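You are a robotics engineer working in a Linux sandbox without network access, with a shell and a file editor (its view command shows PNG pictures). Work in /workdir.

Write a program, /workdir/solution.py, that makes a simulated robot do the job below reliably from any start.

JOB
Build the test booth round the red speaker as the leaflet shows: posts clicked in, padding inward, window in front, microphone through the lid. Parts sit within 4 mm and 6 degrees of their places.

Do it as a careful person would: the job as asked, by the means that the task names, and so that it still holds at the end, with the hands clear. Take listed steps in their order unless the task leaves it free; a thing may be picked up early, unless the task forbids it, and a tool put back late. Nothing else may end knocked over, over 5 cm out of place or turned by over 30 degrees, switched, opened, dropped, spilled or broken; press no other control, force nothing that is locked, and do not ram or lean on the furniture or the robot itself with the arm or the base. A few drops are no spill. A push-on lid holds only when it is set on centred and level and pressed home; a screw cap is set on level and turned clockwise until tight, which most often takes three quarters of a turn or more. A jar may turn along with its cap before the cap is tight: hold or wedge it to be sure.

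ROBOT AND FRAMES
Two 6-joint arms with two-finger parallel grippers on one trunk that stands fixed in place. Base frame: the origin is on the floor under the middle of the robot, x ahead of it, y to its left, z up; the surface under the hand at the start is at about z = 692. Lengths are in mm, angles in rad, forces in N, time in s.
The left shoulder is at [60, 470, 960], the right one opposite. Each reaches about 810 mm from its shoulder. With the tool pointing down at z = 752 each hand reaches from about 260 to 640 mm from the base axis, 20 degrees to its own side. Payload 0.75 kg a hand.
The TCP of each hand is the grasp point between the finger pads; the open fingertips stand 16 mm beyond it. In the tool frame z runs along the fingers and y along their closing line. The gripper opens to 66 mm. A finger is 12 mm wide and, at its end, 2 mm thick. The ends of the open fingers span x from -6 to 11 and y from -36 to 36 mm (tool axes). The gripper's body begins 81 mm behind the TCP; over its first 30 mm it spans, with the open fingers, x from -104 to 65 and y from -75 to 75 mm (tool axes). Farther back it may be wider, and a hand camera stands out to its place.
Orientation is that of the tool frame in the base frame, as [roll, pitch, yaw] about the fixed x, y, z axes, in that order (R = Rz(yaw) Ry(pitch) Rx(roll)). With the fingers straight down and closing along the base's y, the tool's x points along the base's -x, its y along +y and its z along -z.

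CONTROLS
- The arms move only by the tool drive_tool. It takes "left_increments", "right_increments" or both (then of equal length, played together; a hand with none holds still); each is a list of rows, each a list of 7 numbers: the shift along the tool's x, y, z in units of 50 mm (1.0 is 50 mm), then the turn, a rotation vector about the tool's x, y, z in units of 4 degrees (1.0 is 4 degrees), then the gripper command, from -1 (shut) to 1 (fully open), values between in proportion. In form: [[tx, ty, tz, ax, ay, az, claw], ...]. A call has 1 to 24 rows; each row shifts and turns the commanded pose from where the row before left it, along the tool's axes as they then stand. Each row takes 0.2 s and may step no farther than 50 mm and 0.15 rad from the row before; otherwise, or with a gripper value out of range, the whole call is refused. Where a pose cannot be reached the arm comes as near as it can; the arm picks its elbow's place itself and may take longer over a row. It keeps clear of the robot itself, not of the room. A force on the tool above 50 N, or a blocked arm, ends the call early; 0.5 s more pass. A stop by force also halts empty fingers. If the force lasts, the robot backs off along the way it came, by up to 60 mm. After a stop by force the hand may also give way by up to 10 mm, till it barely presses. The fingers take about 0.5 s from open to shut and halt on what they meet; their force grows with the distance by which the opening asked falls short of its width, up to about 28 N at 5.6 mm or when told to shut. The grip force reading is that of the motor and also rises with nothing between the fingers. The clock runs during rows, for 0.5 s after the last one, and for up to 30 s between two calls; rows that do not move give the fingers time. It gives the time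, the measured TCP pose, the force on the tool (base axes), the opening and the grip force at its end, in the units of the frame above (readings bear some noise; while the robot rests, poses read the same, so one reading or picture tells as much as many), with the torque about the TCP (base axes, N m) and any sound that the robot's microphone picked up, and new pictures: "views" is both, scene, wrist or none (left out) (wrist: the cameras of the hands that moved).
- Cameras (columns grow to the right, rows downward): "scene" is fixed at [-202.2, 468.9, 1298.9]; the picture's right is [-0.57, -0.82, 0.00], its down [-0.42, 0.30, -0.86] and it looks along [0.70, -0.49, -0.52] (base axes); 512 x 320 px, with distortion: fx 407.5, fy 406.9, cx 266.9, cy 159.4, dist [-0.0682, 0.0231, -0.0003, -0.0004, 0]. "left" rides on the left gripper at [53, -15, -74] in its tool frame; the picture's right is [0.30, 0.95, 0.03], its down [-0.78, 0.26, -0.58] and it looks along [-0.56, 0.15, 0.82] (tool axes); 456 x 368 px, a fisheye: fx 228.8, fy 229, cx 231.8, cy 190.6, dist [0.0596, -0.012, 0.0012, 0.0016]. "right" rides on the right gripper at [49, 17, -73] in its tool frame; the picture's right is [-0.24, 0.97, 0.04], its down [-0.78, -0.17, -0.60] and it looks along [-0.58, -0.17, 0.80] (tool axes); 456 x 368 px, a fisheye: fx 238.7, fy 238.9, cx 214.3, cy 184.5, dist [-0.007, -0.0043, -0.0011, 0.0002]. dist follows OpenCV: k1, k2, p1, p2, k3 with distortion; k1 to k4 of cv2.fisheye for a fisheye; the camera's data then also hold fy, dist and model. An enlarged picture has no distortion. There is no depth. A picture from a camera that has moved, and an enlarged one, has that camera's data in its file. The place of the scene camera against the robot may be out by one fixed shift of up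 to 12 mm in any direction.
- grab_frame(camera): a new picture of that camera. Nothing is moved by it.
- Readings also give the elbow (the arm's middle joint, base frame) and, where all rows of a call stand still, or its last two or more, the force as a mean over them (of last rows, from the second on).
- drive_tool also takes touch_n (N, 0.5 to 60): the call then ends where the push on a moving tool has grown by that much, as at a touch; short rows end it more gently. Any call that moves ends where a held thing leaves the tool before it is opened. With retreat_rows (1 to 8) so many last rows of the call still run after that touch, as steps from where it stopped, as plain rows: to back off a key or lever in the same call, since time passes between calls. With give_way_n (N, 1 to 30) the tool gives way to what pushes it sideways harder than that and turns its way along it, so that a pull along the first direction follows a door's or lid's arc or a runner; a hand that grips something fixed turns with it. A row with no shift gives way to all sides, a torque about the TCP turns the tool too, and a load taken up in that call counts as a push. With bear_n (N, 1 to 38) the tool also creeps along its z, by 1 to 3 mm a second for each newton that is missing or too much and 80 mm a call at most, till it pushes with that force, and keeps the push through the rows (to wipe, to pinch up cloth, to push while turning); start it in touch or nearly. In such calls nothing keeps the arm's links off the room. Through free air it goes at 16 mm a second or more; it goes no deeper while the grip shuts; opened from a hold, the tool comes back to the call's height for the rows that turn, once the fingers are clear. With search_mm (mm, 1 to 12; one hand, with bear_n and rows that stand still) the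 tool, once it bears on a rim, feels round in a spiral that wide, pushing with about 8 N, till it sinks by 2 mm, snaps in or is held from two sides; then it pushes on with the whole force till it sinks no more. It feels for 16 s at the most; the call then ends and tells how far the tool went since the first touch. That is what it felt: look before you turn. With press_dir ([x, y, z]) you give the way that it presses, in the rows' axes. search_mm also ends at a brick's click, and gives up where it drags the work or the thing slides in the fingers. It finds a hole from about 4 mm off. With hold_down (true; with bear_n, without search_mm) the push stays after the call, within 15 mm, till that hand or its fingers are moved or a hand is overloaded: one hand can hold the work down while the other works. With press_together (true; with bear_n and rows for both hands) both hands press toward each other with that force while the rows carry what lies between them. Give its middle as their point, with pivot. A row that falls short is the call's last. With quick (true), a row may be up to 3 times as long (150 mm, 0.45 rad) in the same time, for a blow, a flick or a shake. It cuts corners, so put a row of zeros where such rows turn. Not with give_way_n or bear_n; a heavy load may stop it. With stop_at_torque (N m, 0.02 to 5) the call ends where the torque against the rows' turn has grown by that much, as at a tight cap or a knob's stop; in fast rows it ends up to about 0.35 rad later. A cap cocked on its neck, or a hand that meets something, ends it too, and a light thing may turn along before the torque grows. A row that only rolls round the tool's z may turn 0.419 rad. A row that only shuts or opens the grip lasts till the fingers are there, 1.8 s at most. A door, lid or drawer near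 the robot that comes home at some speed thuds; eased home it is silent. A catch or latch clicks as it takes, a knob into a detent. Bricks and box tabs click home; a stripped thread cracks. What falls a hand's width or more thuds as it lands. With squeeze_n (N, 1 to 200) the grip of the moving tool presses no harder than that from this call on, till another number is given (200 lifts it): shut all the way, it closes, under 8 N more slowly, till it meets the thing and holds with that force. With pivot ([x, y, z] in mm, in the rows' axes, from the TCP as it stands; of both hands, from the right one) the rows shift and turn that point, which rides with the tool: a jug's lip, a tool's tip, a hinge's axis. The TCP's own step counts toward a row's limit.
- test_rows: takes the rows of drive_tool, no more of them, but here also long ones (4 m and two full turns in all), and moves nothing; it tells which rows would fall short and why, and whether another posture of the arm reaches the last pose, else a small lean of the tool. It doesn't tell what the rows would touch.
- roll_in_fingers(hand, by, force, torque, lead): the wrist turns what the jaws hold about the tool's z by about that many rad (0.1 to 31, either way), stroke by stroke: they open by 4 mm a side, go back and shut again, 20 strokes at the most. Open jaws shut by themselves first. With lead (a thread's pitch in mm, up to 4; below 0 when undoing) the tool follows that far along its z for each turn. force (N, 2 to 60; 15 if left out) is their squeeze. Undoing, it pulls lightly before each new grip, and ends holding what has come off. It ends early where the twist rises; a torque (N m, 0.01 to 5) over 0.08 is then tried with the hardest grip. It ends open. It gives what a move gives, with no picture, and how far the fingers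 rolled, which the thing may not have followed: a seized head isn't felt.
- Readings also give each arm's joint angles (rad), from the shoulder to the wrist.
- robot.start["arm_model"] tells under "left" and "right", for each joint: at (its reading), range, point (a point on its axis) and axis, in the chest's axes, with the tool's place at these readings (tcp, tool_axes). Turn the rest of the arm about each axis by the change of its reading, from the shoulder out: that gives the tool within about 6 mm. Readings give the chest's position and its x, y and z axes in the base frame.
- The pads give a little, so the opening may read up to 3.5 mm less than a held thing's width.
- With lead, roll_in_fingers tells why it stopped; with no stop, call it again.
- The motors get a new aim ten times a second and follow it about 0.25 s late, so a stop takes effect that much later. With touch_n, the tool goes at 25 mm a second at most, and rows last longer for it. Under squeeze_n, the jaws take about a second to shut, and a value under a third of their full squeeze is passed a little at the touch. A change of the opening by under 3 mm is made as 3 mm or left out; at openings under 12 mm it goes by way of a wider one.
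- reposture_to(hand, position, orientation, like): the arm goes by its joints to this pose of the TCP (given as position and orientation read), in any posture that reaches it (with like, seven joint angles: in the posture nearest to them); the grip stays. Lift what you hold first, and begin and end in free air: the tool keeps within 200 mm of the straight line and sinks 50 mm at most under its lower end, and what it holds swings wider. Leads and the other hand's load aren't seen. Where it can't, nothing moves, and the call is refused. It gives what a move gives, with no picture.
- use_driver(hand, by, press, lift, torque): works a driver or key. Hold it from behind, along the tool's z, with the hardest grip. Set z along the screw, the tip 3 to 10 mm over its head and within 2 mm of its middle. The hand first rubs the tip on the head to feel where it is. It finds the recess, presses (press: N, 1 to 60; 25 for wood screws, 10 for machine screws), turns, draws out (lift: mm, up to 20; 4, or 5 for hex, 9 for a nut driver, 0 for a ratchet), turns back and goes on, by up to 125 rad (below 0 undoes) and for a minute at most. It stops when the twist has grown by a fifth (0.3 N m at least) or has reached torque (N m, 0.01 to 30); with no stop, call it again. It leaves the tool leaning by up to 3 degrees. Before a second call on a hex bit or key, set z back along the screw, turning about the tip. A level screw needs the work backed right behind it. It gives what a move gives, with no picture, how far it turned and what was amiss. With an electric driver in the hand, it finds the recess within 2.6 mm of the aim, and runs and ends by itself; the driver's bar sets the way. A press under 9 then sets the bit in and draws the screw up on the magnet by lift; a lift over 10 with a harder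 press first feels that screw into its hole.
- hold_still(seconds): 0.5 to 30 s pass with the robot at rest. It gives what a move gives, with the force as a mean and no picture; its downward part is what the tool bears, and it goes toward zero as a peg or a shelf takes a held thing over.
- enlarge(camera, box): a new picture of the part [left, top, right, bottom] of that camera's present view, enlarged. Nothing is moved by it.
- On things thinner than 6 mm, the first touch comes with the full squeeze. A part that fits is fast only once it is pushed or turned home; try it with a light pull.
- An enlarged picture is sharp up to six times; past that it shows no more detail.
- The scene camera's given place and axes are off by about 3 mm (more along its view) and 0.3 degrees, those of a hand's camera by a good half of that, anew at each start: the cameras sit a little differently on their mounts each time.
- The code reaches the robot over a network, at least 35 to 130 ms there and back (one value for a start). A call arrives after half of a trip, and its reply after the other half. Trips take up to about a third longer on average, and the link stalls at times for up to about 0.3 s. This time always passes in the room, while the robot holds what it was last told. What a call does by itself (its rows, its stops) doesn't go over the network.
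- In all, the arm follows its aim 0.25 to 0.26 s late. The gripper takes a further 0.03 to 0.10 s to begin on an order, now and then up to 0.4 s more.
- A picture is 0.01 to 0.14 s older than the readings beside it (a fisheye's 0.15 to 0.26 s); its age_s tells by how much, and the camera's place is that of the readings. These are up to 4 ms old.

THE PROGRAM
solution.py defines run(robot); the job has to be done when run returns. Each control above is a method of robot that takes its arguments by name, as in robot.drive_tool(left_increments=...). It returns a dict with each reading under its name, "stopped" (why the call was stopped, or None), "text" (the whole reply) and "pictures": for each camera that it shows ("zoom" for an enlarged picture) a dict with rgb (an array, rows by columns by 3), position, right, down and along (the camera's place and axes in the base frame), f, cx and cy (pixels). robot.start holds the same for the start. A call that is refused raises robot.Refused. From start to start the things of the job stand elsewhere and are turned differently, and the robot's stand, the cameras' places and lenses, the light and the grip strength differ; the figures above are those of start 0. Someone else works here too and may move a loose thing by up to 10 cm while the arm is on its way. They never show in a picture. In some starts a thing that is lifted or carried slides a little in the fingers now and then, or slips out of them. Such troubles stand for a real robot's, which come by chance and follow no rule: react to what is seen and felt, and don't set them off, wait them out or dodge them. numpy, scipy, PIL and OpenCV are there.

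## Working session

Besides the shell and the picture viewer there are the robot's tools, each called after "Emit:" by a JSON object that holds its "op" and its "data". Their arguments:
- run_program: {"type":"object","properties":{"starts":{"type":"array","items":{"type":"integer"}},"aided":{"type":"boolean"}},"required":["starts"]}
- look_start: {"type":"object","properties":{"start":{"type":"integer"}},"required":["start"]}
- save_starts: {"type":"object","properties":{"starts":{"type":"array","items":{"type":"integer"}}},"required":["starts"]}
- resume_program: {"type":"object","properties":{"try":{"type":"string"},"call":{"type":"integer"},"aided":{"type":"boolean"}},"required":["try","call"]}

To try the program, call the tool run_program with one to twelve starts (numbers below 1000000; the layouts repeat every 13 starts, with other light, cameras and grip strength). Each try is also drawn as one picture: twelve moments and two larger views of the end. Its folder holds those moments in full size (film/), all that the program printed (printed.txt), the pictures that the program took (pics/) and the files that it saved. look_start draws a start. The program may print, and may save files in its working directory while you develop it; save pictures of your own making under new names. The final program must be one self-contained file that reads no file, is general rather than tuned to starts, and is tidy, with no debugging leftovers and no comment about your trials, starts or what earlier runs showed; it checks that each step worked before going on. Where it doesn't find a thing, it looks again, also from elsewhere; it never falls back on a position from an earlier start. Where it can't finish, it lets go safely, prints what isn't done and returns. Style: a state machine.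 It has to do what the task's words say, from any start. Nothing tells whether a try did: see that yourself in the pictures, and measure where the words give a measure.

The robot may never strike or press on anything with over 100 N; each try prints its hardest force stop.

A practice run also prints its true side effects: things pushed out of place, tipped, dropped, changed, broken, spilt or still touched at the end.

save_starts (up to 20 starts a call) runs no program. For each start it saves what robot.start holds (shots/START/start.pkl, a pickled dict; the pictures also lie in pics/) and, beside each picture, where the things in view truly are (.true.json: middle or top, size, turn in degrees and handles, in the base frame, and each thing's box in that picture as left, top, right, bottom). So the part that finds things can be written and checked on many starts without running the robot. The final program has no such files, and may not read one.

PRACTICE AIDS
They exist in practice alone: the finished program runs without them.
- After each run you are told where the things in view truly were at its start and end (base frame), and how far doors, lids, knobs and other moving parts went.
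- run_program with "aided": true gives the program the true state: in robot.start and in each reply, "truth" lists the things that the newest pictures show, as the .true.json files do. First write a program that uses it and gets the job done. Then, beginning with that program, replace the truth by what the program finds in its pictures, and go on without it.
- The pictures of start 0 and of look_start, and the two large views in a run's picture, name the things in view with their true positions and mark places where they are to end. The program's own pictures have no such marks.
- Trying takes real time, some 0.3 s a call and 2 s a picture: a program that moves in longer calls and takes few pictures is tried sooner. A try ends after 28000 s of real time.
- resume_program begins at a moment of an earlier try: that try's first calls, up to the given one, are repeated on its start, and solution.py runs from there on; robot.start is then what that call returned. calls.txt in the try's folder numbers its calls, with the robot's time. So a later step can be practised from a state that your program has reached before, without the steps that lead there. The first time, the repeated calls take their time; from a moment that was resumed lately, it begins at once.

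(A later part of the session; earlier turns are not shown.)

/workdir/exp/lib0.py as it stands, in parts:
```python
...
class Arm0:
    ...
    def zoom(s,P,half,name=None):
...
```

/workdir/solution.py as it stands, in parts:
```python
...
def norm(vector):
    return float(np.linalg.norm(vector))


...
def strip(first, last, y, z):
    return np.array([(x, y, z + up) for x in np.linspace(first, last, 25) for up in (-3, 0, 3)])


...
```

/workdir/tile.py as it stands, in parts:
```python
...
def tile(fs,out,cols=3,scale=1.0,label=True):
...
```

Emit:
{"op": "run_program", "data": {"starts": [104,105,106,107,108,109,110,111,112,113,114,115]}}

```text
start 104: the program ran to its end; ended at 1104 s after 739 calls; force stops 0; side effects: none; picture: runs/026_start104/film.png
truly, at the start (base frame, mm): booth base middle [424.0, -31.0, 704.0], turned -170.0 degrees; sample block middle [378.0, -322.0, 706.0], turned 102.0 degrees; red speaker middle [362.0, -248.0, 722.0], turned 171.0 degrees; clear window middle [304.0, 230.0, 743.0], turned 102.0 degrees; padded wall middle [355.0, 241.0, 743.0], turned -78.0 degrees; padded wall middle [412.0, 253.0, 743.0], turned -78.0 degrees; padded wall middle [470.0, 266.0, 743.0], turned -78.0 degrees; booth lid middle [495.0, -302.0, 716.0], turned -159.0 degrees; measuring microphone middle [383.0, -389.0, 745.0], turned 94.0 degrees; corner post middle [327.0, 121.0, 759.0], turned 109.0 degrees; corner post middle [385.0, 133.0, 759.0], turned 102.0 degrees; corner post middle [443.0, 146.0, 759.0], turned -169.0 degrees; corner post middle [500.0, 158.0, 759.0], turned 102.0 degrees; wall rack middle [400.0, 205.0, 705.0], turned -78.0 degrees; test booth leaflet middle [691.0, -40.0, 813.0],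 turned -79.0 degrees; lid board middle [462.0, -308.0, 709.0], turned -78.0 degrees
truly, at the end (base frame, mm): booth base middle [424.0, -31.0, 704.0], turned -170.0 degrees; sample block middle [424.0, -30.0, 718.0], turned -170.0 degrees; red speaker middle [424.0, -31.0, 747.0], turned -93.0 degrees; clear window middle [414.0, 27.0, 762.0], turned 10.0 degrees; padded wall middle [371.0, -42.0, 762.0], turned 100.0 degrees; padded wall middle [476.0, -22.0, 762.0], turned -80.0 degrees; padded wall middle [432.0, -84.0, 762.0], turned -170.0 degrees; booth lid middle [424.0, -31.0, 821.0], turned -80.0 degrees; measuring microphone middle [425.0, -31.0, 840.0], turned 40.0 degrees; corner post middle [492.0, -78.0, 757.0], turned -169.0 degrees; corner post middle [355.0, 16.0, 757.0], turned 10.0 degrees; corner post middle [471.0, 38.0, 757.0], turned -80.0 degrees; corner post middle [376.0, -99.0, 757.0], turned 9.0 degrees
The booth is built.

start 105: the program ran to its end; ended at 1077 s after 785 calls; force stops 0; side effects: none; picture: runs/026_start105/film.png
truly, at the start (base frame, mm): booth base middle [413.0, -289.0, 722.0], turned -42.0 degrees; sample block middle [222.0, -485.0, 724.0], turned 82.0 degrees; red speaker middle [245.0, -400.0, 740.0], turned -152.0 degrees; clear window middle [376.0, 39.0, 760.0], turned 80.0 degrees; padded wall middle [429.0, 30.0, 760.0], turned -100.0 degrees; padded wall middle [489.0, 19.0, 760.0], turned -100.0 degrees; padded wall middle [549.0, 9.0, 760.0], turned -100.0 degrees; booth lid middle [341.0, -538.0, 734.0], turned 88.0 degrees; measuring microphone middle [221.0, -559.0, 762.0], turned 124.0 degrees; corner post middle [357.0, -74.0, 776.0], turned 80.0 degrees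; corner post middle [417.0, -85.0, 776.0], turned 80.0 degrees; corner post middle [476.0, -95.0, 776.0], turned 80.0 degrees; corner post middle [536.0, -105.0, 776.0], turned 80.0 degrees; test booth leaflet middle [657.0, -331.0, 832.0], turned -102.0 degrees; wall rack middle [459.0, -22.0, 722.0], turned -100.0 degrees; lid board middle [304.0, -513.0, 727.0], turned -106.0 degrees
truly, at the end (base frame, mm): booth base middle [413.0, -289.0, 722.0], turned -42.0 degrees; sample block middle [414.0, -289.0, 735.0], turned -42.0 degrees; red speaker middle [413.0, -287.0, 764.0], turned -174.0 degrees; clear window middle [372.0, -334.0, 779.0], turned 138.0 degrees; padded wall middle [372.0, -253.0, 779.0], turned 48.0 degrees; padded wall middle [454.0, -326.0, 779.0], turned -132.0 degrees; padded wall middle [449.0, -248.0, 779.0], turned -42.0 degrees; booth lid middle [412.0, -289.0, 837.0], turned 138.0 degrees; measuring microphone middle [413.0, -289.0, 855.0], turned 167.0 degrees; corner post middle [409.0, -204.0, 774.0], turned 48.0 degrees; corner post middle [417.0, -375.0, 774.0], turned -132.0 degrees; corner post middle [327.0, -294.0, 774.0], turned 138.0 degrees; lid board middle [304.0, -513.0, 727.0], turned -106.0 degrees
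Setback: the sample block is not in its place
The booth is built.

start 106: the program ran to its end; ended at 1115 s after 797 calls; force stops 0; side effects: none; picture: runs/026_start106/film.png
truly, at the start (base frame, mm): booth base middle [494.0, -63.0, 717.0], turned 12.0 degrees; sample block middle [438.0, -337.0, 719.0], turned -71.0 degrees; red speaker middle [428.0, -237.0, 735.0], turned 76.0 degrees; clear window middle [376.0, 260.0, 756.0], turned 97.0 degrees; padded wall middle [429.0, 267.0, 756.0], turned -83.0 degrees; padded wall middle [490.0, 274.0, 756.0], turned -83.0 degrees; padded wall middle [550.0, 282.0, 756.0], turned -83.0 degrees; booth lid middle [585.0, -298.0, 729.0], turned 104.0 degrees; measuring microphone middle [442.0, -414.0, 758.0], turned 76.0 degrees; corner post middle [390.0, 145.0, 772.0], turned 97.0 degrees; corner post middle [451.0, 153.0, 772.0], turned -180.0 degrees; corner post middle [511.0, 160.0, 772.0], turned 98.0 degrees; corner post middle [572.0, 168.0, 772.0], turned 97.0 degrees; wall rack middle [473.0, 226.0, 717.0], turned -83.0 degrees; lid board middle [530.0, -302.0, 722.0], turned -78.0 degrees
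truly, at the end (base frame, mm): booth base middle [471.0, -73.0, 717.0], turned 2.0 degrees; sample block middle [471.0, -72.0, 731.0], turned 2.0 degrees; red speaker middle [472.0, -73.0, 760.0], turned 1.0 degrees; clear window middle [472.0, -133.0, 775.0], turned 2.0 degrees; padded wall middle [416.0, -76.0, 775.0], turned 92.0 degrees; padded wall middle [468.0, -18.0, 775.0], turned 2.0 degrees; padded wall middle [526.0, -71.0, 775.0], turned -88.0 degrees; booth lid middle [471.0, -73.0, 835.0], turned 92.0 degrees; measuring microphone middle [470.0, -73.0, 853.0], turned 15.0 degrees; corner post middle [534.0, -132.0, 770.0], turned 2.0 degrees; corner post middle [408.0, -14.0, 770.0], turned -178.0 degrees; corner post middle [412.0, -136.0, 770.0], turned 92.0 degrees; corner post middle [530.0, -10.0, 770.0], turned 92.0 degrees
Setback: the fingers missed the padded wall
Setback: the left arm was stopped: stopped (left hand): the held thing left the tool; the commanded pose is now the measured one
The booth is built.

start 107: the program ran to its end; ended at 1203 s after 808 calls; force stops 0; side effects: none; picture: runs/026_start107/film.png
truly, at the start (base frame, mm): booth base middle [515.0, 8.0, 706.0], turned 81.0 degrees; sample block middle [380.0, -240.0, 709.0], turned 95.0 degrees; red speaker middle [389.0, -154.0, 724.0], turned 27.0 degrees; clear window middle [363.0, 267.0, 744.0], turned 106.0 degrees; padded wall middle [413.0, 282.0, 744.0], turned -74.0 degrees; padded wall middle [469.0, 298.0, 744.0], turned -74.0 degrees; padded wall middle [526.0, 315.0, 744.0], turned -74.0 degrees; booth lid middle [500.0, -266.0, 718.0], turned 78.0 degrees; measuring microphone middle [350.0, -341.0, 746.0], turned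 133.0 degrees; corner post middle [394.0, 160.0, 759.0], turned 106.0 degrees; corner post middle [451.0, 177.0, 759.0], turned -80.0 degrees; corner post middle [507.0, 193.0, 759.0], turned -79.0 degrees; corner post middle [563.0, 210.0, 759.0], turned -167.0 degrees; wall rack middle [461.0, 249.0, 707.0], turned -74.0 degrees; lid board middle [456.0, -252.0, 711.0], turned -96.0 degrees
truly, at the end (base frame, mm): booth base middle [483.0, -3.0, 706.0], turned 73.0 degrees; sample block middle [484.0, -2.0, 720.0], turned -107.0 degrees; red speaker middle [484.0, -3.0, 748.0], turned -50.0 degrees; clear window middle [539.0, -19.0, 762.0], turned 73.0 degrees; padded wall middle [468.0, -54.0, 762.0], turned 163.0 degrees; padded wall middle [433.0, 13.0, 762.0], turned 73.0 degrees; padded wall middle [499.0, 48.0, 762.0], turned -17.0 degrees; booth lid middle [483.0, -3.0, 819.0], turned 163.0 degrees; measuring microphone middle [483.0, -3.0, 837.0], turned 102.0 degrees; corner post middle [410.0, -42.0, 758.0], turned 73.0 degrees; corner post middle [444.0, 70.0, 758.0], turned 73.0 degrees; corner post middle [556.0, 36.0, 758.0], turned -17.0 degrees; corner post middle [522.0, -76.0, 758.0], turned 163.0 degrees
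The booth is built.

start 108: the program ran to its end; ended at 987 s after 687 calls; force stops 0; side effects: none; picture: runs/026_start108/film.png
truly, at the start (base frame, mm): booth base middle [421.0, -214.0, 755.0], turned -7.0 degrees; sample block middle [393.0, -476.0, 758.0], turned -115.0 degrees; red speaker middle [405.0, -379.0, 775.0], turned 132.0 degrees; clear window middle [339.0, 114.0, 797.0], turned 97.0 degrees; padded wall middle [398.0, 122.0, 797.0], turned -83.0 degrees; padded wall middle [465.0, 130.0, 797.0], turned -83.0 degrees; padded wall middle [532.0, 139.0, 797.0], turned -83.0 degrees; booth lid middle [561.0, -496.0, 768.0], turned 141.0 degrees; measuring microphone middle [409.0, -559.0, 799.0], turned 33.0 degrees; corner post middle [355.0, -12.0, 814.0], turned 104.0 degrees; corner post middle [422.0, -4.0, 814.0], turned 97.0 degrees; corner post middle [489.0, 5.0, 814.0], turned 97.0 degrees; corner post middle [556.0, 13.0, 814.0], turned -85.0 degrees; wall rack middle [447.0, 77.0, 756.0], turned -83.0 degrees
truly, at the end (base frame, mm): booth base middle [421.0, -214.0, 755.0], turned -7.0 degrees; sample block middle [421.0, -214.0, 770.0], turned -7.0 degrees; red speaker middle [421.0, -213.0, 802.0], turned -57.0 degrees; clear window middle [413.0, -281.0, 818.0], turned -7.0 degrees; padded wall middle [481.0, -221.0, 818.0], turned -97.0 degrees; padded wall middle [360.0, -206.0, 818.0], turned 83.0 degrees; padded wall middle [429.0, -154.0, 818.0], turned -7.0 degrees; booth lid middle [421.0, -214.0, 882.0], turned 83.0 degrees; measuring microphone middle [421.0, -213.0, 901.0], turned 55.0 degrees; corner post middle [345.0, -273.0, 812.0], turned 83.0 degrees; corner post middle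 [479.0, -290.0, 812.0], turned 173.0 degrees; corner post middle [496.0, -156.0, 812.0], turned 173.0 degrees; corner post middle [362.0, -139.0, 812.0], turned -97.0 degrees; lid board middle [494.0, -481.0, 760.0], turned -99.0 degrees
The booth is built.

start 109: the program ran to its end; ended at 1270 s after 837 calls; force stops 0; side effects: none; picture: runs/026_start109/film.png
truly, at the start (base frame, mm): booth base middle [523.0, -84.0, 789.0], turned -177.0 degrees; sample block middle [393.0, -340.0, 792.0], turned -100.0 degrees; red speaker middle [404.0, -264.0, 809.0], turned -39.0 degrees; clear window middle [457.0, 235.0, 832.0], turned 81.0 degrees; padded wall middle [510.0, 226.0, 831.0], turned -99.0 degrees; padded wall middle [570.0, 216.0, 831.0], turned -99.0 degrees; padded wall middle [630.0, 206.0, 831.0], turned -99.0 degrees; booth lid middle [509.0, -366.0, 802.0], turned 88.0 degrees; measuring microphone middle [346.0, -428.0, 833.0], turned -127.0 degrees; corner post middle [438.0, 121.0, 849.0], turned 81.0 degrees; corner post middle [498.0, 111.0, 849.0], turned 81.0 degrees; corner post middle [618.0, 91.0, 849.0], turned 173.0 degrees; wall rack middle [540.0, 174.0, 790.0], turned -99.0 degrees; lid board middle [464.0, -353.0, 795.0], turned -98.0 degrees
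truly, at the end (base frame, mm): booth base middle [493.0, -106.0, 789.0], turned 176.0 degrees; clear window middle [496.0, -44.0, 852.0], turned -4.0 degrees; padded wall middle [438.0, -103.0, 852.0], turned 86.0 degrees; padded wall middle [548.0, -108.0, 852.0], turned -94.0 degrees; padded wall middle [489.0, -161.0, 852.0], turned 176.0 degrees; booth lid middle [493.0, -105.0, 917.0], turned 86.0 degrees; measuring microphone middle [493.0, -105.0, 937.0], turned -24.0 degrees; corner post middle [550.0, -170.0, 847.0], turned 86.0 degrees; corner post middle [557.0, -49.0, 847.0], turned -4.0 degrees; corner post middle [436.0, -41.0, 847.0], turned -4.0 degrees; corner post middle [428.0, -163.0, 847.0], turned -5.0 degrees; lid board middle [464.0, -352.0, 795.0], turned -98.0 degrees
Setback: the left arm does not reach
The booth is built.

start 110: the program ran to its end; ended at 1109 s after 838 calls; force stops 0; side effects: none; picture: runs/026_start110/film.png
truly, at the start (base frame, mm): booth base middle [467.0, -157.0, 820.0], turned 18.0 degrees; sample block middle [431.0, -391.0, 823.0], turned 100.0 degrees; red speaker middle [437.0, -310.0, 841.0], turned -27.0 degrees; clear window middle [365.0, 113.0, 865.0], turned 110.0 degrees; padded wall middle [414.0, 131.0, 864.0], turned -70.0 degrees; padded wall middle [470.0, 151.0, 864.0], turned -70.0 degrees; padded wall middle [526.0, 171.0, 864.0], turned -70.0 degrees; booth lid middle [565.0, -381.0, 834.0], turned -173.0 degrees; measuring microphone middle [430.0, -458.0, 867.0], turned -68.0 degrees; corner post middle [403.0, 8.0, 882.0], turned 20.0 degrees; corner post middle [458.0, 28.0, 882.0], turned 110.0 degrees; corner post middle [514.0, 48.0, 882.0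], turned 110.0 degrees; corner post middle [570.0, 68.0, 882.0], turned 110.0 degrees; wall rack middle [464.0, 101.0, 821.0], turned -70.0 degrees
truly, at the end (base frame, mm): booth base middle [467.0, -157.0, 820.0], turned 18.0 degrees; sample block middle [468.0, -156.0, 836.0], turned -162.0 degrees; red speaker middle [468.0, -156.0, 870.0], turned -86.0 degrees; clear window middle [486.0, -212.0, 886.0], turned 18.0 degrees; padded wall middle [416.0, -173.0, 886.0], turned 108.0 degrees; padded wall middle [518.0, -139.0, 887.0], turned -72.0 degrees; padded wall middle [451.0, -105.0, 886.0], turned 18.0 degrees; booth lid middle [467.0, -157.0, 954.0], turned -72.0 degrees; measuring microphone middle [466.0, -157.0, 975.0], turned -113.0 degrees; corner post middle [429.0, -232.0, 881.0], turned 108.0 degrees; corner post middle [505.0, -82.0, 881.0], turned 107.0 degrees; corner post middle [542.0, -195.0, 881.0], turned -161.0 degrees; corner post middle [393.0, -119.0, 881.0], turned 109.0 degrees; lid board middle [516.0, -380.0, 826.0], turned -80.0 degrees
The booth is built.

start 111: the program ran to its end; ended at 1255 s after 863 calls; force stops 0; side effects: none; picture: runs/026_start111/film.png
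truly, at the start (base frame, mm): booth base middle [561.0, -121.0, 801.0], turned -162.0 degrees; sample block middle [448.0, -472.0, 804.0], turned -114.0 degrees; red speaker middle [473.0, -394.0, 821.0], turned -87.0 degrees; clear window middle [373.0, 150.0, 844.0], turned 104.0 degrees; padded wall middle [430.0, 164.0, 844.0], turned -76.0 degrees; padded wall middle [494.0, 180.0, 844.0], turned -76.0 degrees; padded wall middle [559.0, 196.0, 844.0], turned -76.0 degrees; booth lid middle [597.0, -509.0, 814.0], turned -102.0 degrees; measuring microphone middle [441.0, -544.0, 846.0], turned -54.0 degrees; corner post middle [403.0, 28.0, 862.0], turned -75.0 degrees; corner post middle [468.0, 44.0, 862.0], turned -170.0 degrees; corner post middle [532.0, 60.0, 862.0], turned -169.0 degrees; corner post middle [596.0, 76.0, 862.0], turned 104.0 degrees; wall rack middle [483.0, 125.0, 802.0], turned -76.0 degrees
truly, at the end (base frame, mm): booth base middle [527.0, -140.0, 801.0], turned -180.0 degrees; sample block middle [528.0, -140.0, 816.0], turned 0.0 degrees; red speaker middle [527.0, -139.0, 849.0], turned -9.0 degrees; clear window middle [528.0, -73.0, 866.0], turned 1.0 degrees; padded wall middle [528.0, -201.0, 866.0], turned -180.0 degrees; padded wall middle [587.0, -139.0, 866.0], turned -90.0 degrees; padded wall middle [467.0, -140.0, 866.0], turned 90.0 degrees; booth lid middle [527.0, -141.0, 932.0], turned -89.0 degrees; measuring microphone middle [527.0, -141.0, 952.0], turned 56.0 degrees; corner post middle [594.0, -206.0, 860.0], turned -90.0 degrees; corner post middle [593.0, -73.0, 860.0], turned -180.0 degrees; corner post middle [461.0, -207.0, 860.0], turned -180.0 degrees; corner post middle [460.0, -75.0, 860.0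], turned 0.0 degrees; lid board middle [541.0, -494.0, 807.0], turned -100.0 degrees
Setback: the right arm was stopped: stopped (right hand): the held thing left the tool; the commanded pose is now the measured one
The booth is built.

start 112: the program ran to its end; ended at 900 s after 662 calls; force stops 0; side effects: none; picture: runs/026_start112/film.png
truly, at the start (base frame, mm): booth base middle [323.0, 27.0, 701.0], turned 106.0 degrees; sample block middle [297.0, -234.0, 704.0], turned 98.0 degrees; red speaker middle [287.0, -159.0, 719.0], turned -108.0 degrees; clear window middle [254.0, 291.0, 740.0], turned 99.0 degrees; padded wall middle [305.0, 299.0, 740.0], turned -81.0 degrees; padded wall middle [363.0, 308.0, 740.0], turned -81.0 degrees; padded wall middle [421.0, 317.0, 740.0], turned -81.0 degrees; booth lid middle [426.0, -200.0, 713.0], turned 7.0 degrees; measuring microphone middle [330.0, -313.0, 742.0], turned 7.0 degrees; corner post middle [271.0, 181.0, 756.0], turned -169.0 degrees; corner post middle [329.0, 190.0, 756.0], turned 98.0 degrees; corner post middle [387.0, 199.0, 756.0], turned 99.0 degrees; corner post middle [445.0, 208.0, 756.0], turned -177.0 degrees; wall rack middle [348.0, 261.0, 702.0], turned -81.0 degrees; test booth leaflet middle [611.0, 66.0, 810.0], turned -82.0 degrees; lid board middle [381.0, -227.0, 706.0], turned -82.0 degrees
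truly, at the end (base frame, mm): booth base middle [323.0, 28.0, 701.0], turned 106.0 degrees; sample block middle [323.0, 28.0, 715.0], turned -74.0 degrees; red speaker middle [323.0, 27.0, 745.0], turned -48.0 degrees; clear window middle [380.0, 43.0, 760.0], turned -74.0 degrees; padded wall middle [337.0, -24.0, 760.0], turned -164.0 degrees; padded wall middle [309.0, 79.0, 760.0], turned 16.0 degrees; padded wall middle [272.0, 13.0, 760.0], turned 106.0 degrees; booth lid middle [323.0, 28.0, 819.0], turned 16.0 degrees; measuring microphone middle [323.0, 28.0, 838.0], turned -39.0 degrees; corner post middle [250.0, 68.0, 755.0], turned 16.0 degrees; corner post middle [363.0, 100.0, 755.0], turned 106.0 degrees; corner post middle [282.0, -45.0, 755.0], turned 106.0 degrees; corner post middle [395.0, -13.0, 755.0], turned -74.0 degrees
The booth is built.

start 113: the program ran to its end; ended at 1188 s after 758 calls; force stops 0; side effects: none; picture: runs/026_start113/film.png
truly, at the start (base frame, mm): booth base middle [428.0, -227.0, 730.0], turned 170.0 degrees; sample block middle [385.0, -501.0, 733.0], turned -97.0 degrees; red speaker middle [392.0, -418.0, 748.0], turned -160.0 degrees; clear window middle [272.0, 34.0, 769.0], turned 105.0 degrees; padded wall middle [324.0, 48.0, 768.0], turned -75.0 degrees; padded wall middle [383.0, 64.0, 768.0], turned -75.0 degrees; padded wall middle [443.0, 80.0, 768.0], turned -75.0 degrees; booth lid middle [510.0, -537.0, 742.0], turned -22.0 degrees; measuring microphone middle [345.0, -594.0, 770.0], turned 153.0 degrees; corner post middle [302.0, -78.0, 784.0], turned 105.0 degrees; corner post middle [361.0, -62.0, 784.0], turned 105.0 degrees; corner post middle [421.0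, -46.0, 784.0], turned -163.0 degrees; corner post middle [480.0, -30.0, 784.0], turned 21.0 degrees; wall rack middle [374.0, 13.0, 731.0], turned -75.0 degrees; lid board middle [471.0, -520.0, 735.0], turned -99.0 degrees; test booth leaflet middle [674.0, -184.0, 840.0], turned -82.0 degrees
truly, at the end (base frame, mm): booth base middle [428.0, -227.0, 730.0], turned 170.0 degrees; clear window middle [441.0, -167.0, 788.0], turned 170.0 degrees; padded wall middle [419.0, -281.0, 787.0], turned 170.0 degrees; padded wall middle [374.0, -217.0, 787.0], turned 80.0 degrees; padded wall middle [483.0, -236.0, 787.0], turned -100.0 degrees; booth lid middle [429.0, -227.0, 846.0], turned 80.0 degrees; measuring microphone middle [429.0, -227.0, 864.0], turned -37.0 degrees; corner post middle [379.0, -156.0, 782.0], turned -100.0 degrees; corner post middle [357.0, -276.0, 782.0], turned 170.0 degrees; corner post middle [478.0, -298.0, 782.0], turned 170.0 degrees; lid board middle [471.0, -520.0, 735.0], turned -99.0 degrees
Setback: it does not show which pane is the window
The booth is built.

start 114: the program ran to its end; ended at 993 s after 708 calls; force stops 0; side effects: none; picture: runs/026_start114/film.png
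truly, at the start (base frame, mm): booth base middle [473.0, -73.0, 797.0], turned 162.0 degrees; sample block middle [332.0, -331.0, 800.0], turned 108.0 degrees; red speaker middle [385.0, -230.0, 818.0], turned -66.0 degrees; clear window middle [426.0, 252.0, 843.0], turned 95.0 degrees; padded wall middle [486.0, 257.0, 843.0], turned -85.0 degrees; padded wall middle [553.0, 264.0, 843.0], turned -85.0 degrees; padded wall middle [620.0, 270.0, 843.0], turned -85.0 degrees; booth lid middle [501.0, -351.0, 811.0], turned 174.0 degrees; measuring microphone middle [337.0, -414.0, 845.0], turned -97.0 degrees; corner post middle [438.0, 125.0, 862.0], turned 95.0 degrees; corner post middle [505.0, 131.0, 862.0], turned 95.0 degrees; corner post middle [572.0, 137.0, 862.0], turned 99.0 degrees; corner post middle [639.0, 143.0, 862.0], turned -84.0 degrees; wall rack middle [532.0, 210.0, 798.0], turned -85.0 degrees; lid board middle [469.0, -360.0, 803.0], turned -102.0 degrees
truly, at the end (base frame, mm): booth base middle [473.0, -73.0, 797.0], turned 162.0 degrees; sample block middle [474.0, -73.0, 813.0], turned 162.0 degrees; red speaker middle [474.0, -72.0, 848.0], turned -124.0 degrees; clear window middle [494.0, -9.0, 866.0], turned 162.0 degrees; padded wall middle [415.0, -53.0, 866.0], turned 72.0 degrees; padded wall middle [455.0, -131.0, 866.0], turned 162.0 degrees; padded wall middle [532.0, -90.0, 866.0], turned -108.0 degrees; booth lid middle [473.0, -72.0, 936.0], turned 72.0 degrees; measuring microphone middle [473.0, -73.0, 958.0], turned -139.0 degrees; corner post middle [517.0, -157.0, 860.0], turned 73.0 degrees; corner post middle [429.0, 12.0, 860.0], turned 72.0 degrees; corner post middle [558.0, -29.0, 860.0], turned 162.0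 degrees; corner post middle [389.0, -117.0, 860.0], turned -108.0 degrees; lid board middle [469.0, -360.0, 803.0], turned -102.0 degrees
The booth is built.

start 115: the program ran to its end; ended at 1074 s after 721 calls; force stops 0; side effects: none; picture: runs/026_start115/film.png
truly, at the start (base frame, mm): booth base middle [482.0, -227.0, 783.0], turned -84.0 degrees; sample block middle [393.0, -487.0, 785.0], turned 100.0 degrees; red speaker middle [389.0, -402.0, 802.0], turned -38.0 degrees; clear window middle [424.0, 91.0, 824.0], turned 90.0 degrees; padded wall middle [477.0, 91.0, 824.0], turned -90.0 degrees; padded wall middle [537.0, 91.0, 824.0], turned -90.0 degrees; padded wall middle [597.0, 90.0, 824.0], turned -90.0 degrees; booth lid middle [515.0, -480.0, 795.0], turned 85.0 degrees; measuring microphone middle [365.0, -594.0, 826.0], turned 105.0 degrees; corner post middle [423.0, -23.0, 841.0], turned 96.0 degrees; corner post middle [483.0, -23.0, 841.0], turned -97.0 degrees; corner post middle [543.0, -23.0, 841.0], turned 90.0 degrees; corner post middle [603.0, -23.0, 841.0], turned 90.0 degrees; wall rack middle [515.0, 45.0, 784.0], turned -90.0 degrees
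truly, at the end (base frame, mm): booth base middle [482.0, -227.0, 783.0], turned -84.0 degrees; sample block middle [483.0, -226.0, 797.0], turned -84.0 degrees; red speaker middle [482.0, -227.0, 829.0], turned 75.0 degrees; clear window middle [422.0, -233.0, 844.0], turned 96.0 degrees; padded wall middle [536.0, -221.0, 844.0], turned -84.0 degrees; padded wall middle [477.0, -173.0, 844.0], turned 6.0 degrees; padded wall middle [488.0, -281.0, 844.0], turned -174.0 degrees; booth lid middle [482.0, -227.0, 907.0], turned 96.0 degrees; measuring microphone middle [482.0, -227.0, 926.0], turned 177.0 degrees; corner post middle [416.0, -174.0, 839.0], turned 96.0 degrees; corner post middle [548.0, -281.0, 839.0], turned -174.0 degrees; corner post middle [536.0, -161.0, 839.0], turned 6.0 degrees; corner post middle [429.0, -293.0, 839.0], turned 95.0 degrees; lid board middle [472.0, -504.0, 788.0], turned -90.0 degrees
The booth is built.
```

```bash
cd /workdir && cp solution.py old/solution_026.py && ls runs/026_start106 runs/026_start106/film | head -40; head -5 runs/026_start106/calls.txt; cat > chk.py <<'EOF'
import re,sys,numpy as np
T=open(sys.argv[1]).read()
for m in re.finditer(r'^(\d+): (.*)$',T,re.M):
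    items=[(n.strip(),np.array([float(x),float(y),float(z)]),float(t)) for n,x,y,z,t in re.findall(r'([a-z]+) (-?\d+) (-?\d+) (-?\d+) (-?\d+)',m.group(2))]
    _,b,yaw=items[0]; c,s=np.cos(np.radians(yaw)),np.sin(np.radians(yaw)); R=np.array([[c,s,0],[-s,c,0],[0,0,1]])
    L=[(n,R@(p-b),t-yaw) for n,p,t in items[1:]]
    a=np.mean([np.abs(p[:2]) for n,p,t in L if n=='post'])
    out=[]
    for n,p,t in L:
        ang=(t+45)%90-45
        if n=='post': e=np.abs(p[:2])-a
        elif n=='window': e=p[:2]-(0,-a)
        elif n=='wall':
            k=np.abs(p[:2]).argmax(); e=np.array([abs(p[k])-(a-6.0*a/64),p[1-k]])
        else: e=p[:2]
        if n in('speaker','mic'): ang=0
        out.append((n,np.linalg.norm(e),abs(ang),p[2]))
    print(m.group(1),'worst %.1f mm (%s), %.0f deg;'%(max(o[1] for o in out),max(out,key=lambda o:o[1])[0],max(o[2] for o in out)),'heights',' '.join('%s%d'%(o[0][:2],o[3]) for o in out))
EOF
cat > v/r026.txt <<'EOF'
104: base 424 -31 704 -170; block 424 -30 718 -170; speaker 424 -31 747 -93; window 414 27 762 10; wall 371 -42 762 100; wall 476 -22 762 -80; wall 432 -84 762 -170; lid 424 -31 821 -80; mic 425 -31 840 40; post 492 -78 757 -169; post 355 16 757 10; post 471 38 757 -80; post 376 -99 757 9
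105: base 413 -289 722 -42; block 414 -289 735 -42; speaker 413 -287 764 -174; window 372 -334 779 138; wall 372 -253 779 48; wall 454 -326 779 -132; wall 449 -248 779 -42; lid 412 -289 837 138; mic 413 -289 855 167; post 409 -204 774 48; post 417 -375 774 -132; post 327 -294 774 138
106: base 471 -73 717 2; block 471 -72 731 2; speaker 472 -73 760 1; window 472 -133 775 2; wall 416 -76 775 92; wall 468 -18 775 2; wall 526 -71 775 -88; lid 471 -73 835 92; mic 470 -73 853 15; post 534 -132 770 2; post 408 -14 770 -178; post 412 -136 770 92; post 530 -10 770 92
107: base 483 -3 706 73; block 484 -2 720 -107; speaker 484 -3 748 -50; window 539 -19 762 73; wall 468 -54 762 163; wall 433 13 762 73; wall 499 48 762 -17; lid 483 -3 819 163; mic 483 -3 837 102; post 410 -42 758 73; post 444 70 758 73; post 556 36 758 -17; post 522 -76 758 163
108: base 421 -214 755 -7; block 421 -214 770 -7; speaker 421 -213 802 -57; window 413 -281 818 -7; wall 481 -221 818 -97; wall 360 -206 818 83; wall 429 -154 818 -7; lid 421 -214 882 83; mic 421 -213 901 55; post 345 -273 812 83; post 479 -290 812 173; post 496 -156 812 173; post 362 -139 812 -97
109: base 493 -106 789 176; window 496 -44 852 -4; wall 438 -103 852 86; wall 548 -108 852 -94; wall 489 -161 852 176; lid 493 -105 917 86; mic 493 -105 937 -24; post 550 -170 847 86; post 557 -49 847 -4; post 436 -41 847 -4; post 428 -163 847 -5
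110: base 467 -157 820 18; block 468 -156 836 -162; speaker 468 -156 870 -86; window 486 -212 886 18; wall 416 -173 886 108; wall 518 -139 887 -72; wall 451 -105 886 18; lid 467 -157 954 -72; mic 466 -157 975 -113; post 429 -232 881 108; post 505 -82 881 107; post 542 -195 881 -161; post 393 -119 881 109
111: base 527 -140 801 -180; block 528 -140 816 0; speaker 527 -139 849 -9; window 528 -73 866 1; wall 528 -201 866 -180; wall 587 -139 866 -90; wall 467 -140 866 90; lid 527 -141 932 -89; mic 527 -141 952 56; post 594 -206 860 -90; post 593 -73 860 -180; post 461 -207 860 -180; post 460 -75 860 0
112: base 323 28 701 106; block 323 28 715 -74; speaker 323 27 745 -48; window 380 43 760 -74; wall 337 -24 760 -164; wall 309 79 760 16; wall 272 13 760 106; lid 323 28 819 16; mic 323 28 838 -39; post 250 68 755 16; post 363 100 755 106; post 282 -45 755 106; post 395 -13 755 -74
113: base 428 -227 730 170; window 441 -167 788 170; wall 419 -281 787 170; wall 374 -217 787 80; wall 483 -236 787 -100; lid 429 -227 846 80; mic 429 -227 864 -37; post 379 -156 782 -100; post 357 -276 782 170; post 478 -298 782 170
114: base 473 -73 797 162; block 474 -73 813 162; speaker 474 -72 848 -124; window 494 -9 866 162; wall 415 -53 866 72; wall 455 -131 866 162; wall 532 -90 866 -108; lid 473 -72 936 72; mic 473 -73 958 -139; post 517 -157 860 73; post 429 12 860 72; post 558 -29 860 162; post 389 -117 860 -108
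115: base 482 -227 783 -84; block 483 -226 797 -84; speaker 482 -227 829 75; window 422 -233 844 96; wall 536 -221 844 -84; wall 477 -173 844 6; wall 488 -281 844 -174; lid 482 -227 907 96; mic 482 -227 926 177; post 416 -174 839 96; post 548 -281 839 -174; post 536 -161 839 6; post 429 -293 839 95
EOF
python3 chk.py v/r026.txt
```

```text
runs/026_start106:
calls.txt
film
film.png
pics
printed.txt
solution.py

runs/026_start106/film:
00_0s.png
01_49s.png
02_92s.png
03_135s.png
04_196s.png
05_280s.png
06_354s.png
07_495s.png
08_692s.png
09_853s.png
10_997s.png
11_1115s.png
1 0.8 s reposture_to
2 1.5 s reposture_to
3 4.5 s drive_tool
4 8.7 s drive_tool
5 12.7 s drive_tool
104 worst 1.8 mm (wall), 1 deg; heights bl14 sp43 wi58 wa58 wa58 wa58 li117 mi136 po53 po53 po53 po53
105 worst 2.0 mm (speaker), 0 deg; heights bl13 sp42 wi57 wa57 wa57 wa57 li115 mi133 po52 po52 po52
106 worst 1.5 mm (window), 0 deg; heights bl14 sp43 wi58 wa58 wa58 wa58 li118 mi136 po53 po53 po53 po53
107 worst 1.4 mm (block), 0 deg; heights bl14 sp42 wi56 wa56 wa56 wa56 li113 mi131 po52 po52 po52 po52
108 worst 1.1 mm (post), 0 deg; heights bl15 sp47 wi63 wa63 wa63 wa63 li127 mi146 po57 po57 po57 po57
109 worst 1.8 mm (wall), 1 deg; heights wi63 wa63 wa63 wa63 li128 mi148 po58 po58 po58 po58
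110 worst 1.5 mm (window), 1 deg; heights bl16 sp50 wi66 wa66 wa67 wa66 li134 mi155 po61 po61 po61 po61
111 worst 1.5 mm (post), 1 deg; heights bl15 sp48 wi65 wa65 wa65 wa65 li131 mi151 po59 po59 po59 po59
112 worst 1.3 mm (window), 0 deg; heights bl14 sp44 wi59 wa59 wa59 wa59 li118 mi137 po54 po54 po54 po54
113 worst 2.4 mm (window), 0 deg; heights wi58 wa57 wa57 wa57 li116 mi134 po52 po52 po52
114 worst 2.1 mm (wall), 1 deg; heights bl16 sp51 wi69 wa69 wa69 wa69 li139 mi161 po63 po63 po63 po63
115 worst 1.4 mm (block), 1 deg; heights bl14 sp46 wi61 wa61 wa61 wa61 li124 mi143 po56 po56 po56 po56
```

View /workdir/runs/026_start106/film.png

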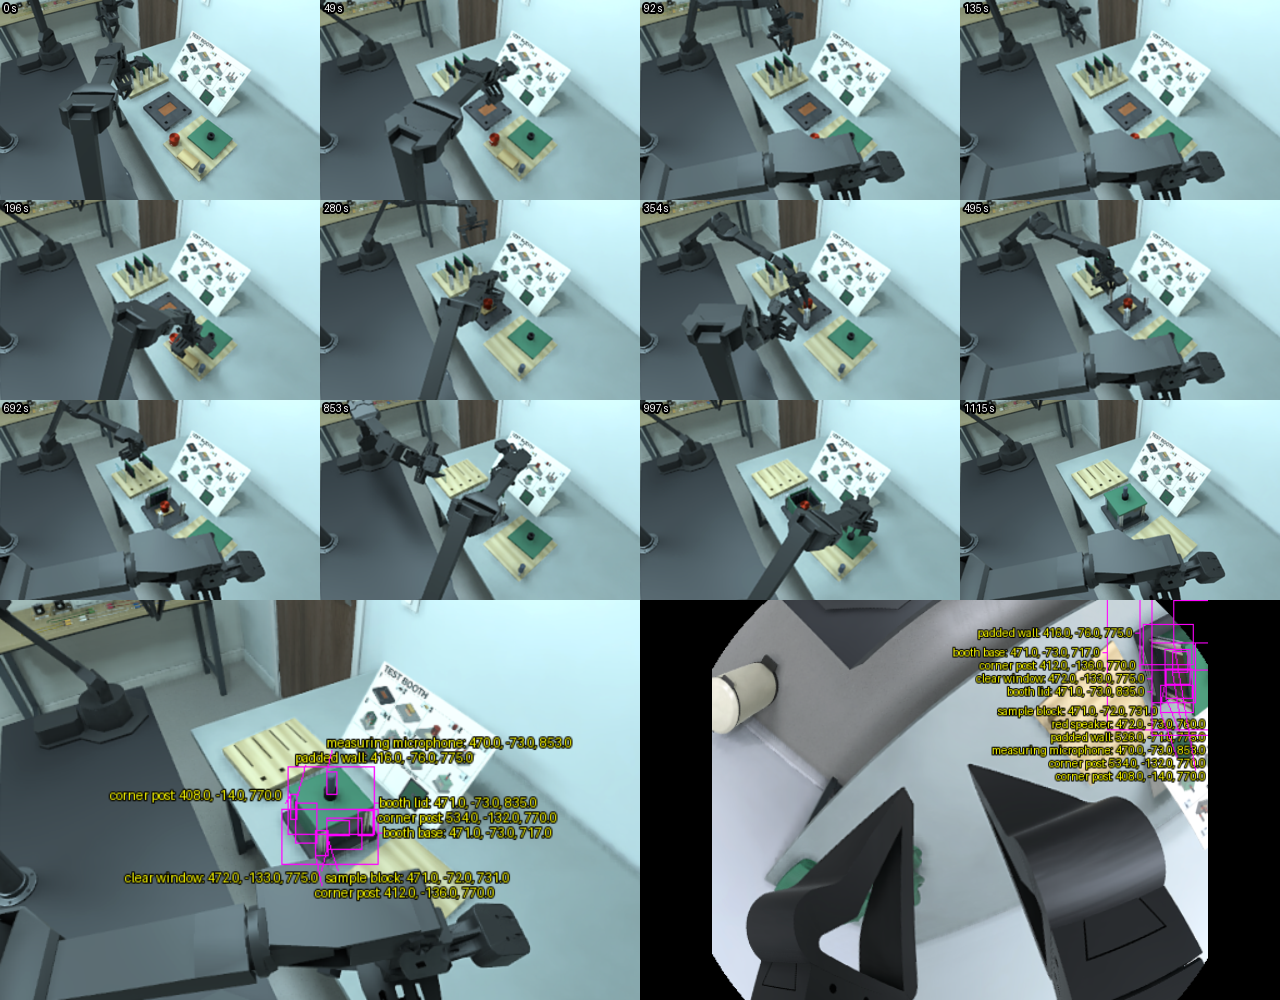

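```bash
cd /workdir && for s in 105 109 113; do echo $s $(ls runs/026_start$s/pics/*.png | wc -l); ls runs/026_start$s/pics/*.png | tail -3; done; cat tile.py; sed -n 1,3p runs/026_start109/calls.txt; ls runs/026_start109/pics | head
```

```text
105 247
runs/026_start105/pics/833_zoom.png
runs/026_start105/pics/834_zoom.png
runs/026_start105/pics/839_zoom.png
109 235
runs/026_start109/pics/885_zoom.png
runs/026_start109/pics/886_zoom.png
runs/026_start109/pics/891_zoom.png
113 234
runs/026_start113/pics/805_zoom.png
runs/026_start113/pics/806_zoom.png
runs/026_start113/pics/813_zoom.png
import sys,cv2,numpy as np
def tile(fs,out,cols=3,scale=1.0,label=True):
    ims=[cv2.imread(f) if isinstance(f,str) else f for f in fs]
    if scale!=1: ims=[cv2.resize(i,None,fx=scale,fy=scale,interpolation=cv2.INTER_CUBIC if scale>1 else cv2.INTER_AREA) for i in ims]
    h=max(i.shape[0] for i in ims); w=max(i.shape[1] for i in ims)
    rows=(len(ims)+cols-1)//cols
    o=np.zeros((rows*h,cols*w,3),np.uint8)
    for k,i in enumerate(ims):
        o[k//cols*h:k//cols*h+i.shape[0],k%cols*w:k%cols*w+i.shape[1]]=i
        if label and isinstance(fs[k],str):
            cv2.putText(o,fs[k].split('/')[-1][:-4],(k%cols*w+3,k//cols*h+12),0,0.42,(0,255,255),1)
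    cv2.imwrite(out,o)
if __name__=='__main__':
    tile(sys.argv[4:],sys.argv[1],int(sys.argv[2]),float(sys.argv[3]))
1 0.8 s reposture_to
2 1.6 s reposture_to
3 4.4 s drive_tool
000_left.json
000_left.png
000_right.json
000_right.png
000_scene.json
000_scene.png
007_right.json
007_right.png
008_zoom.json
008_zoom.png
```

```bash
cd /workdir && python3 - <<'EOF'
import glob
from tile import tile
fs=[]
for s in (105,109,113):
    a=sorted(glob.glob(f'runs/026_start{s}/pics/*zoom.png'))
    fs+=[a[-k] for k in (36,35,34,33,2,1)]
tile(fs,'v/a.png',6,0.55)
EOF
```

```text
(no output)
```

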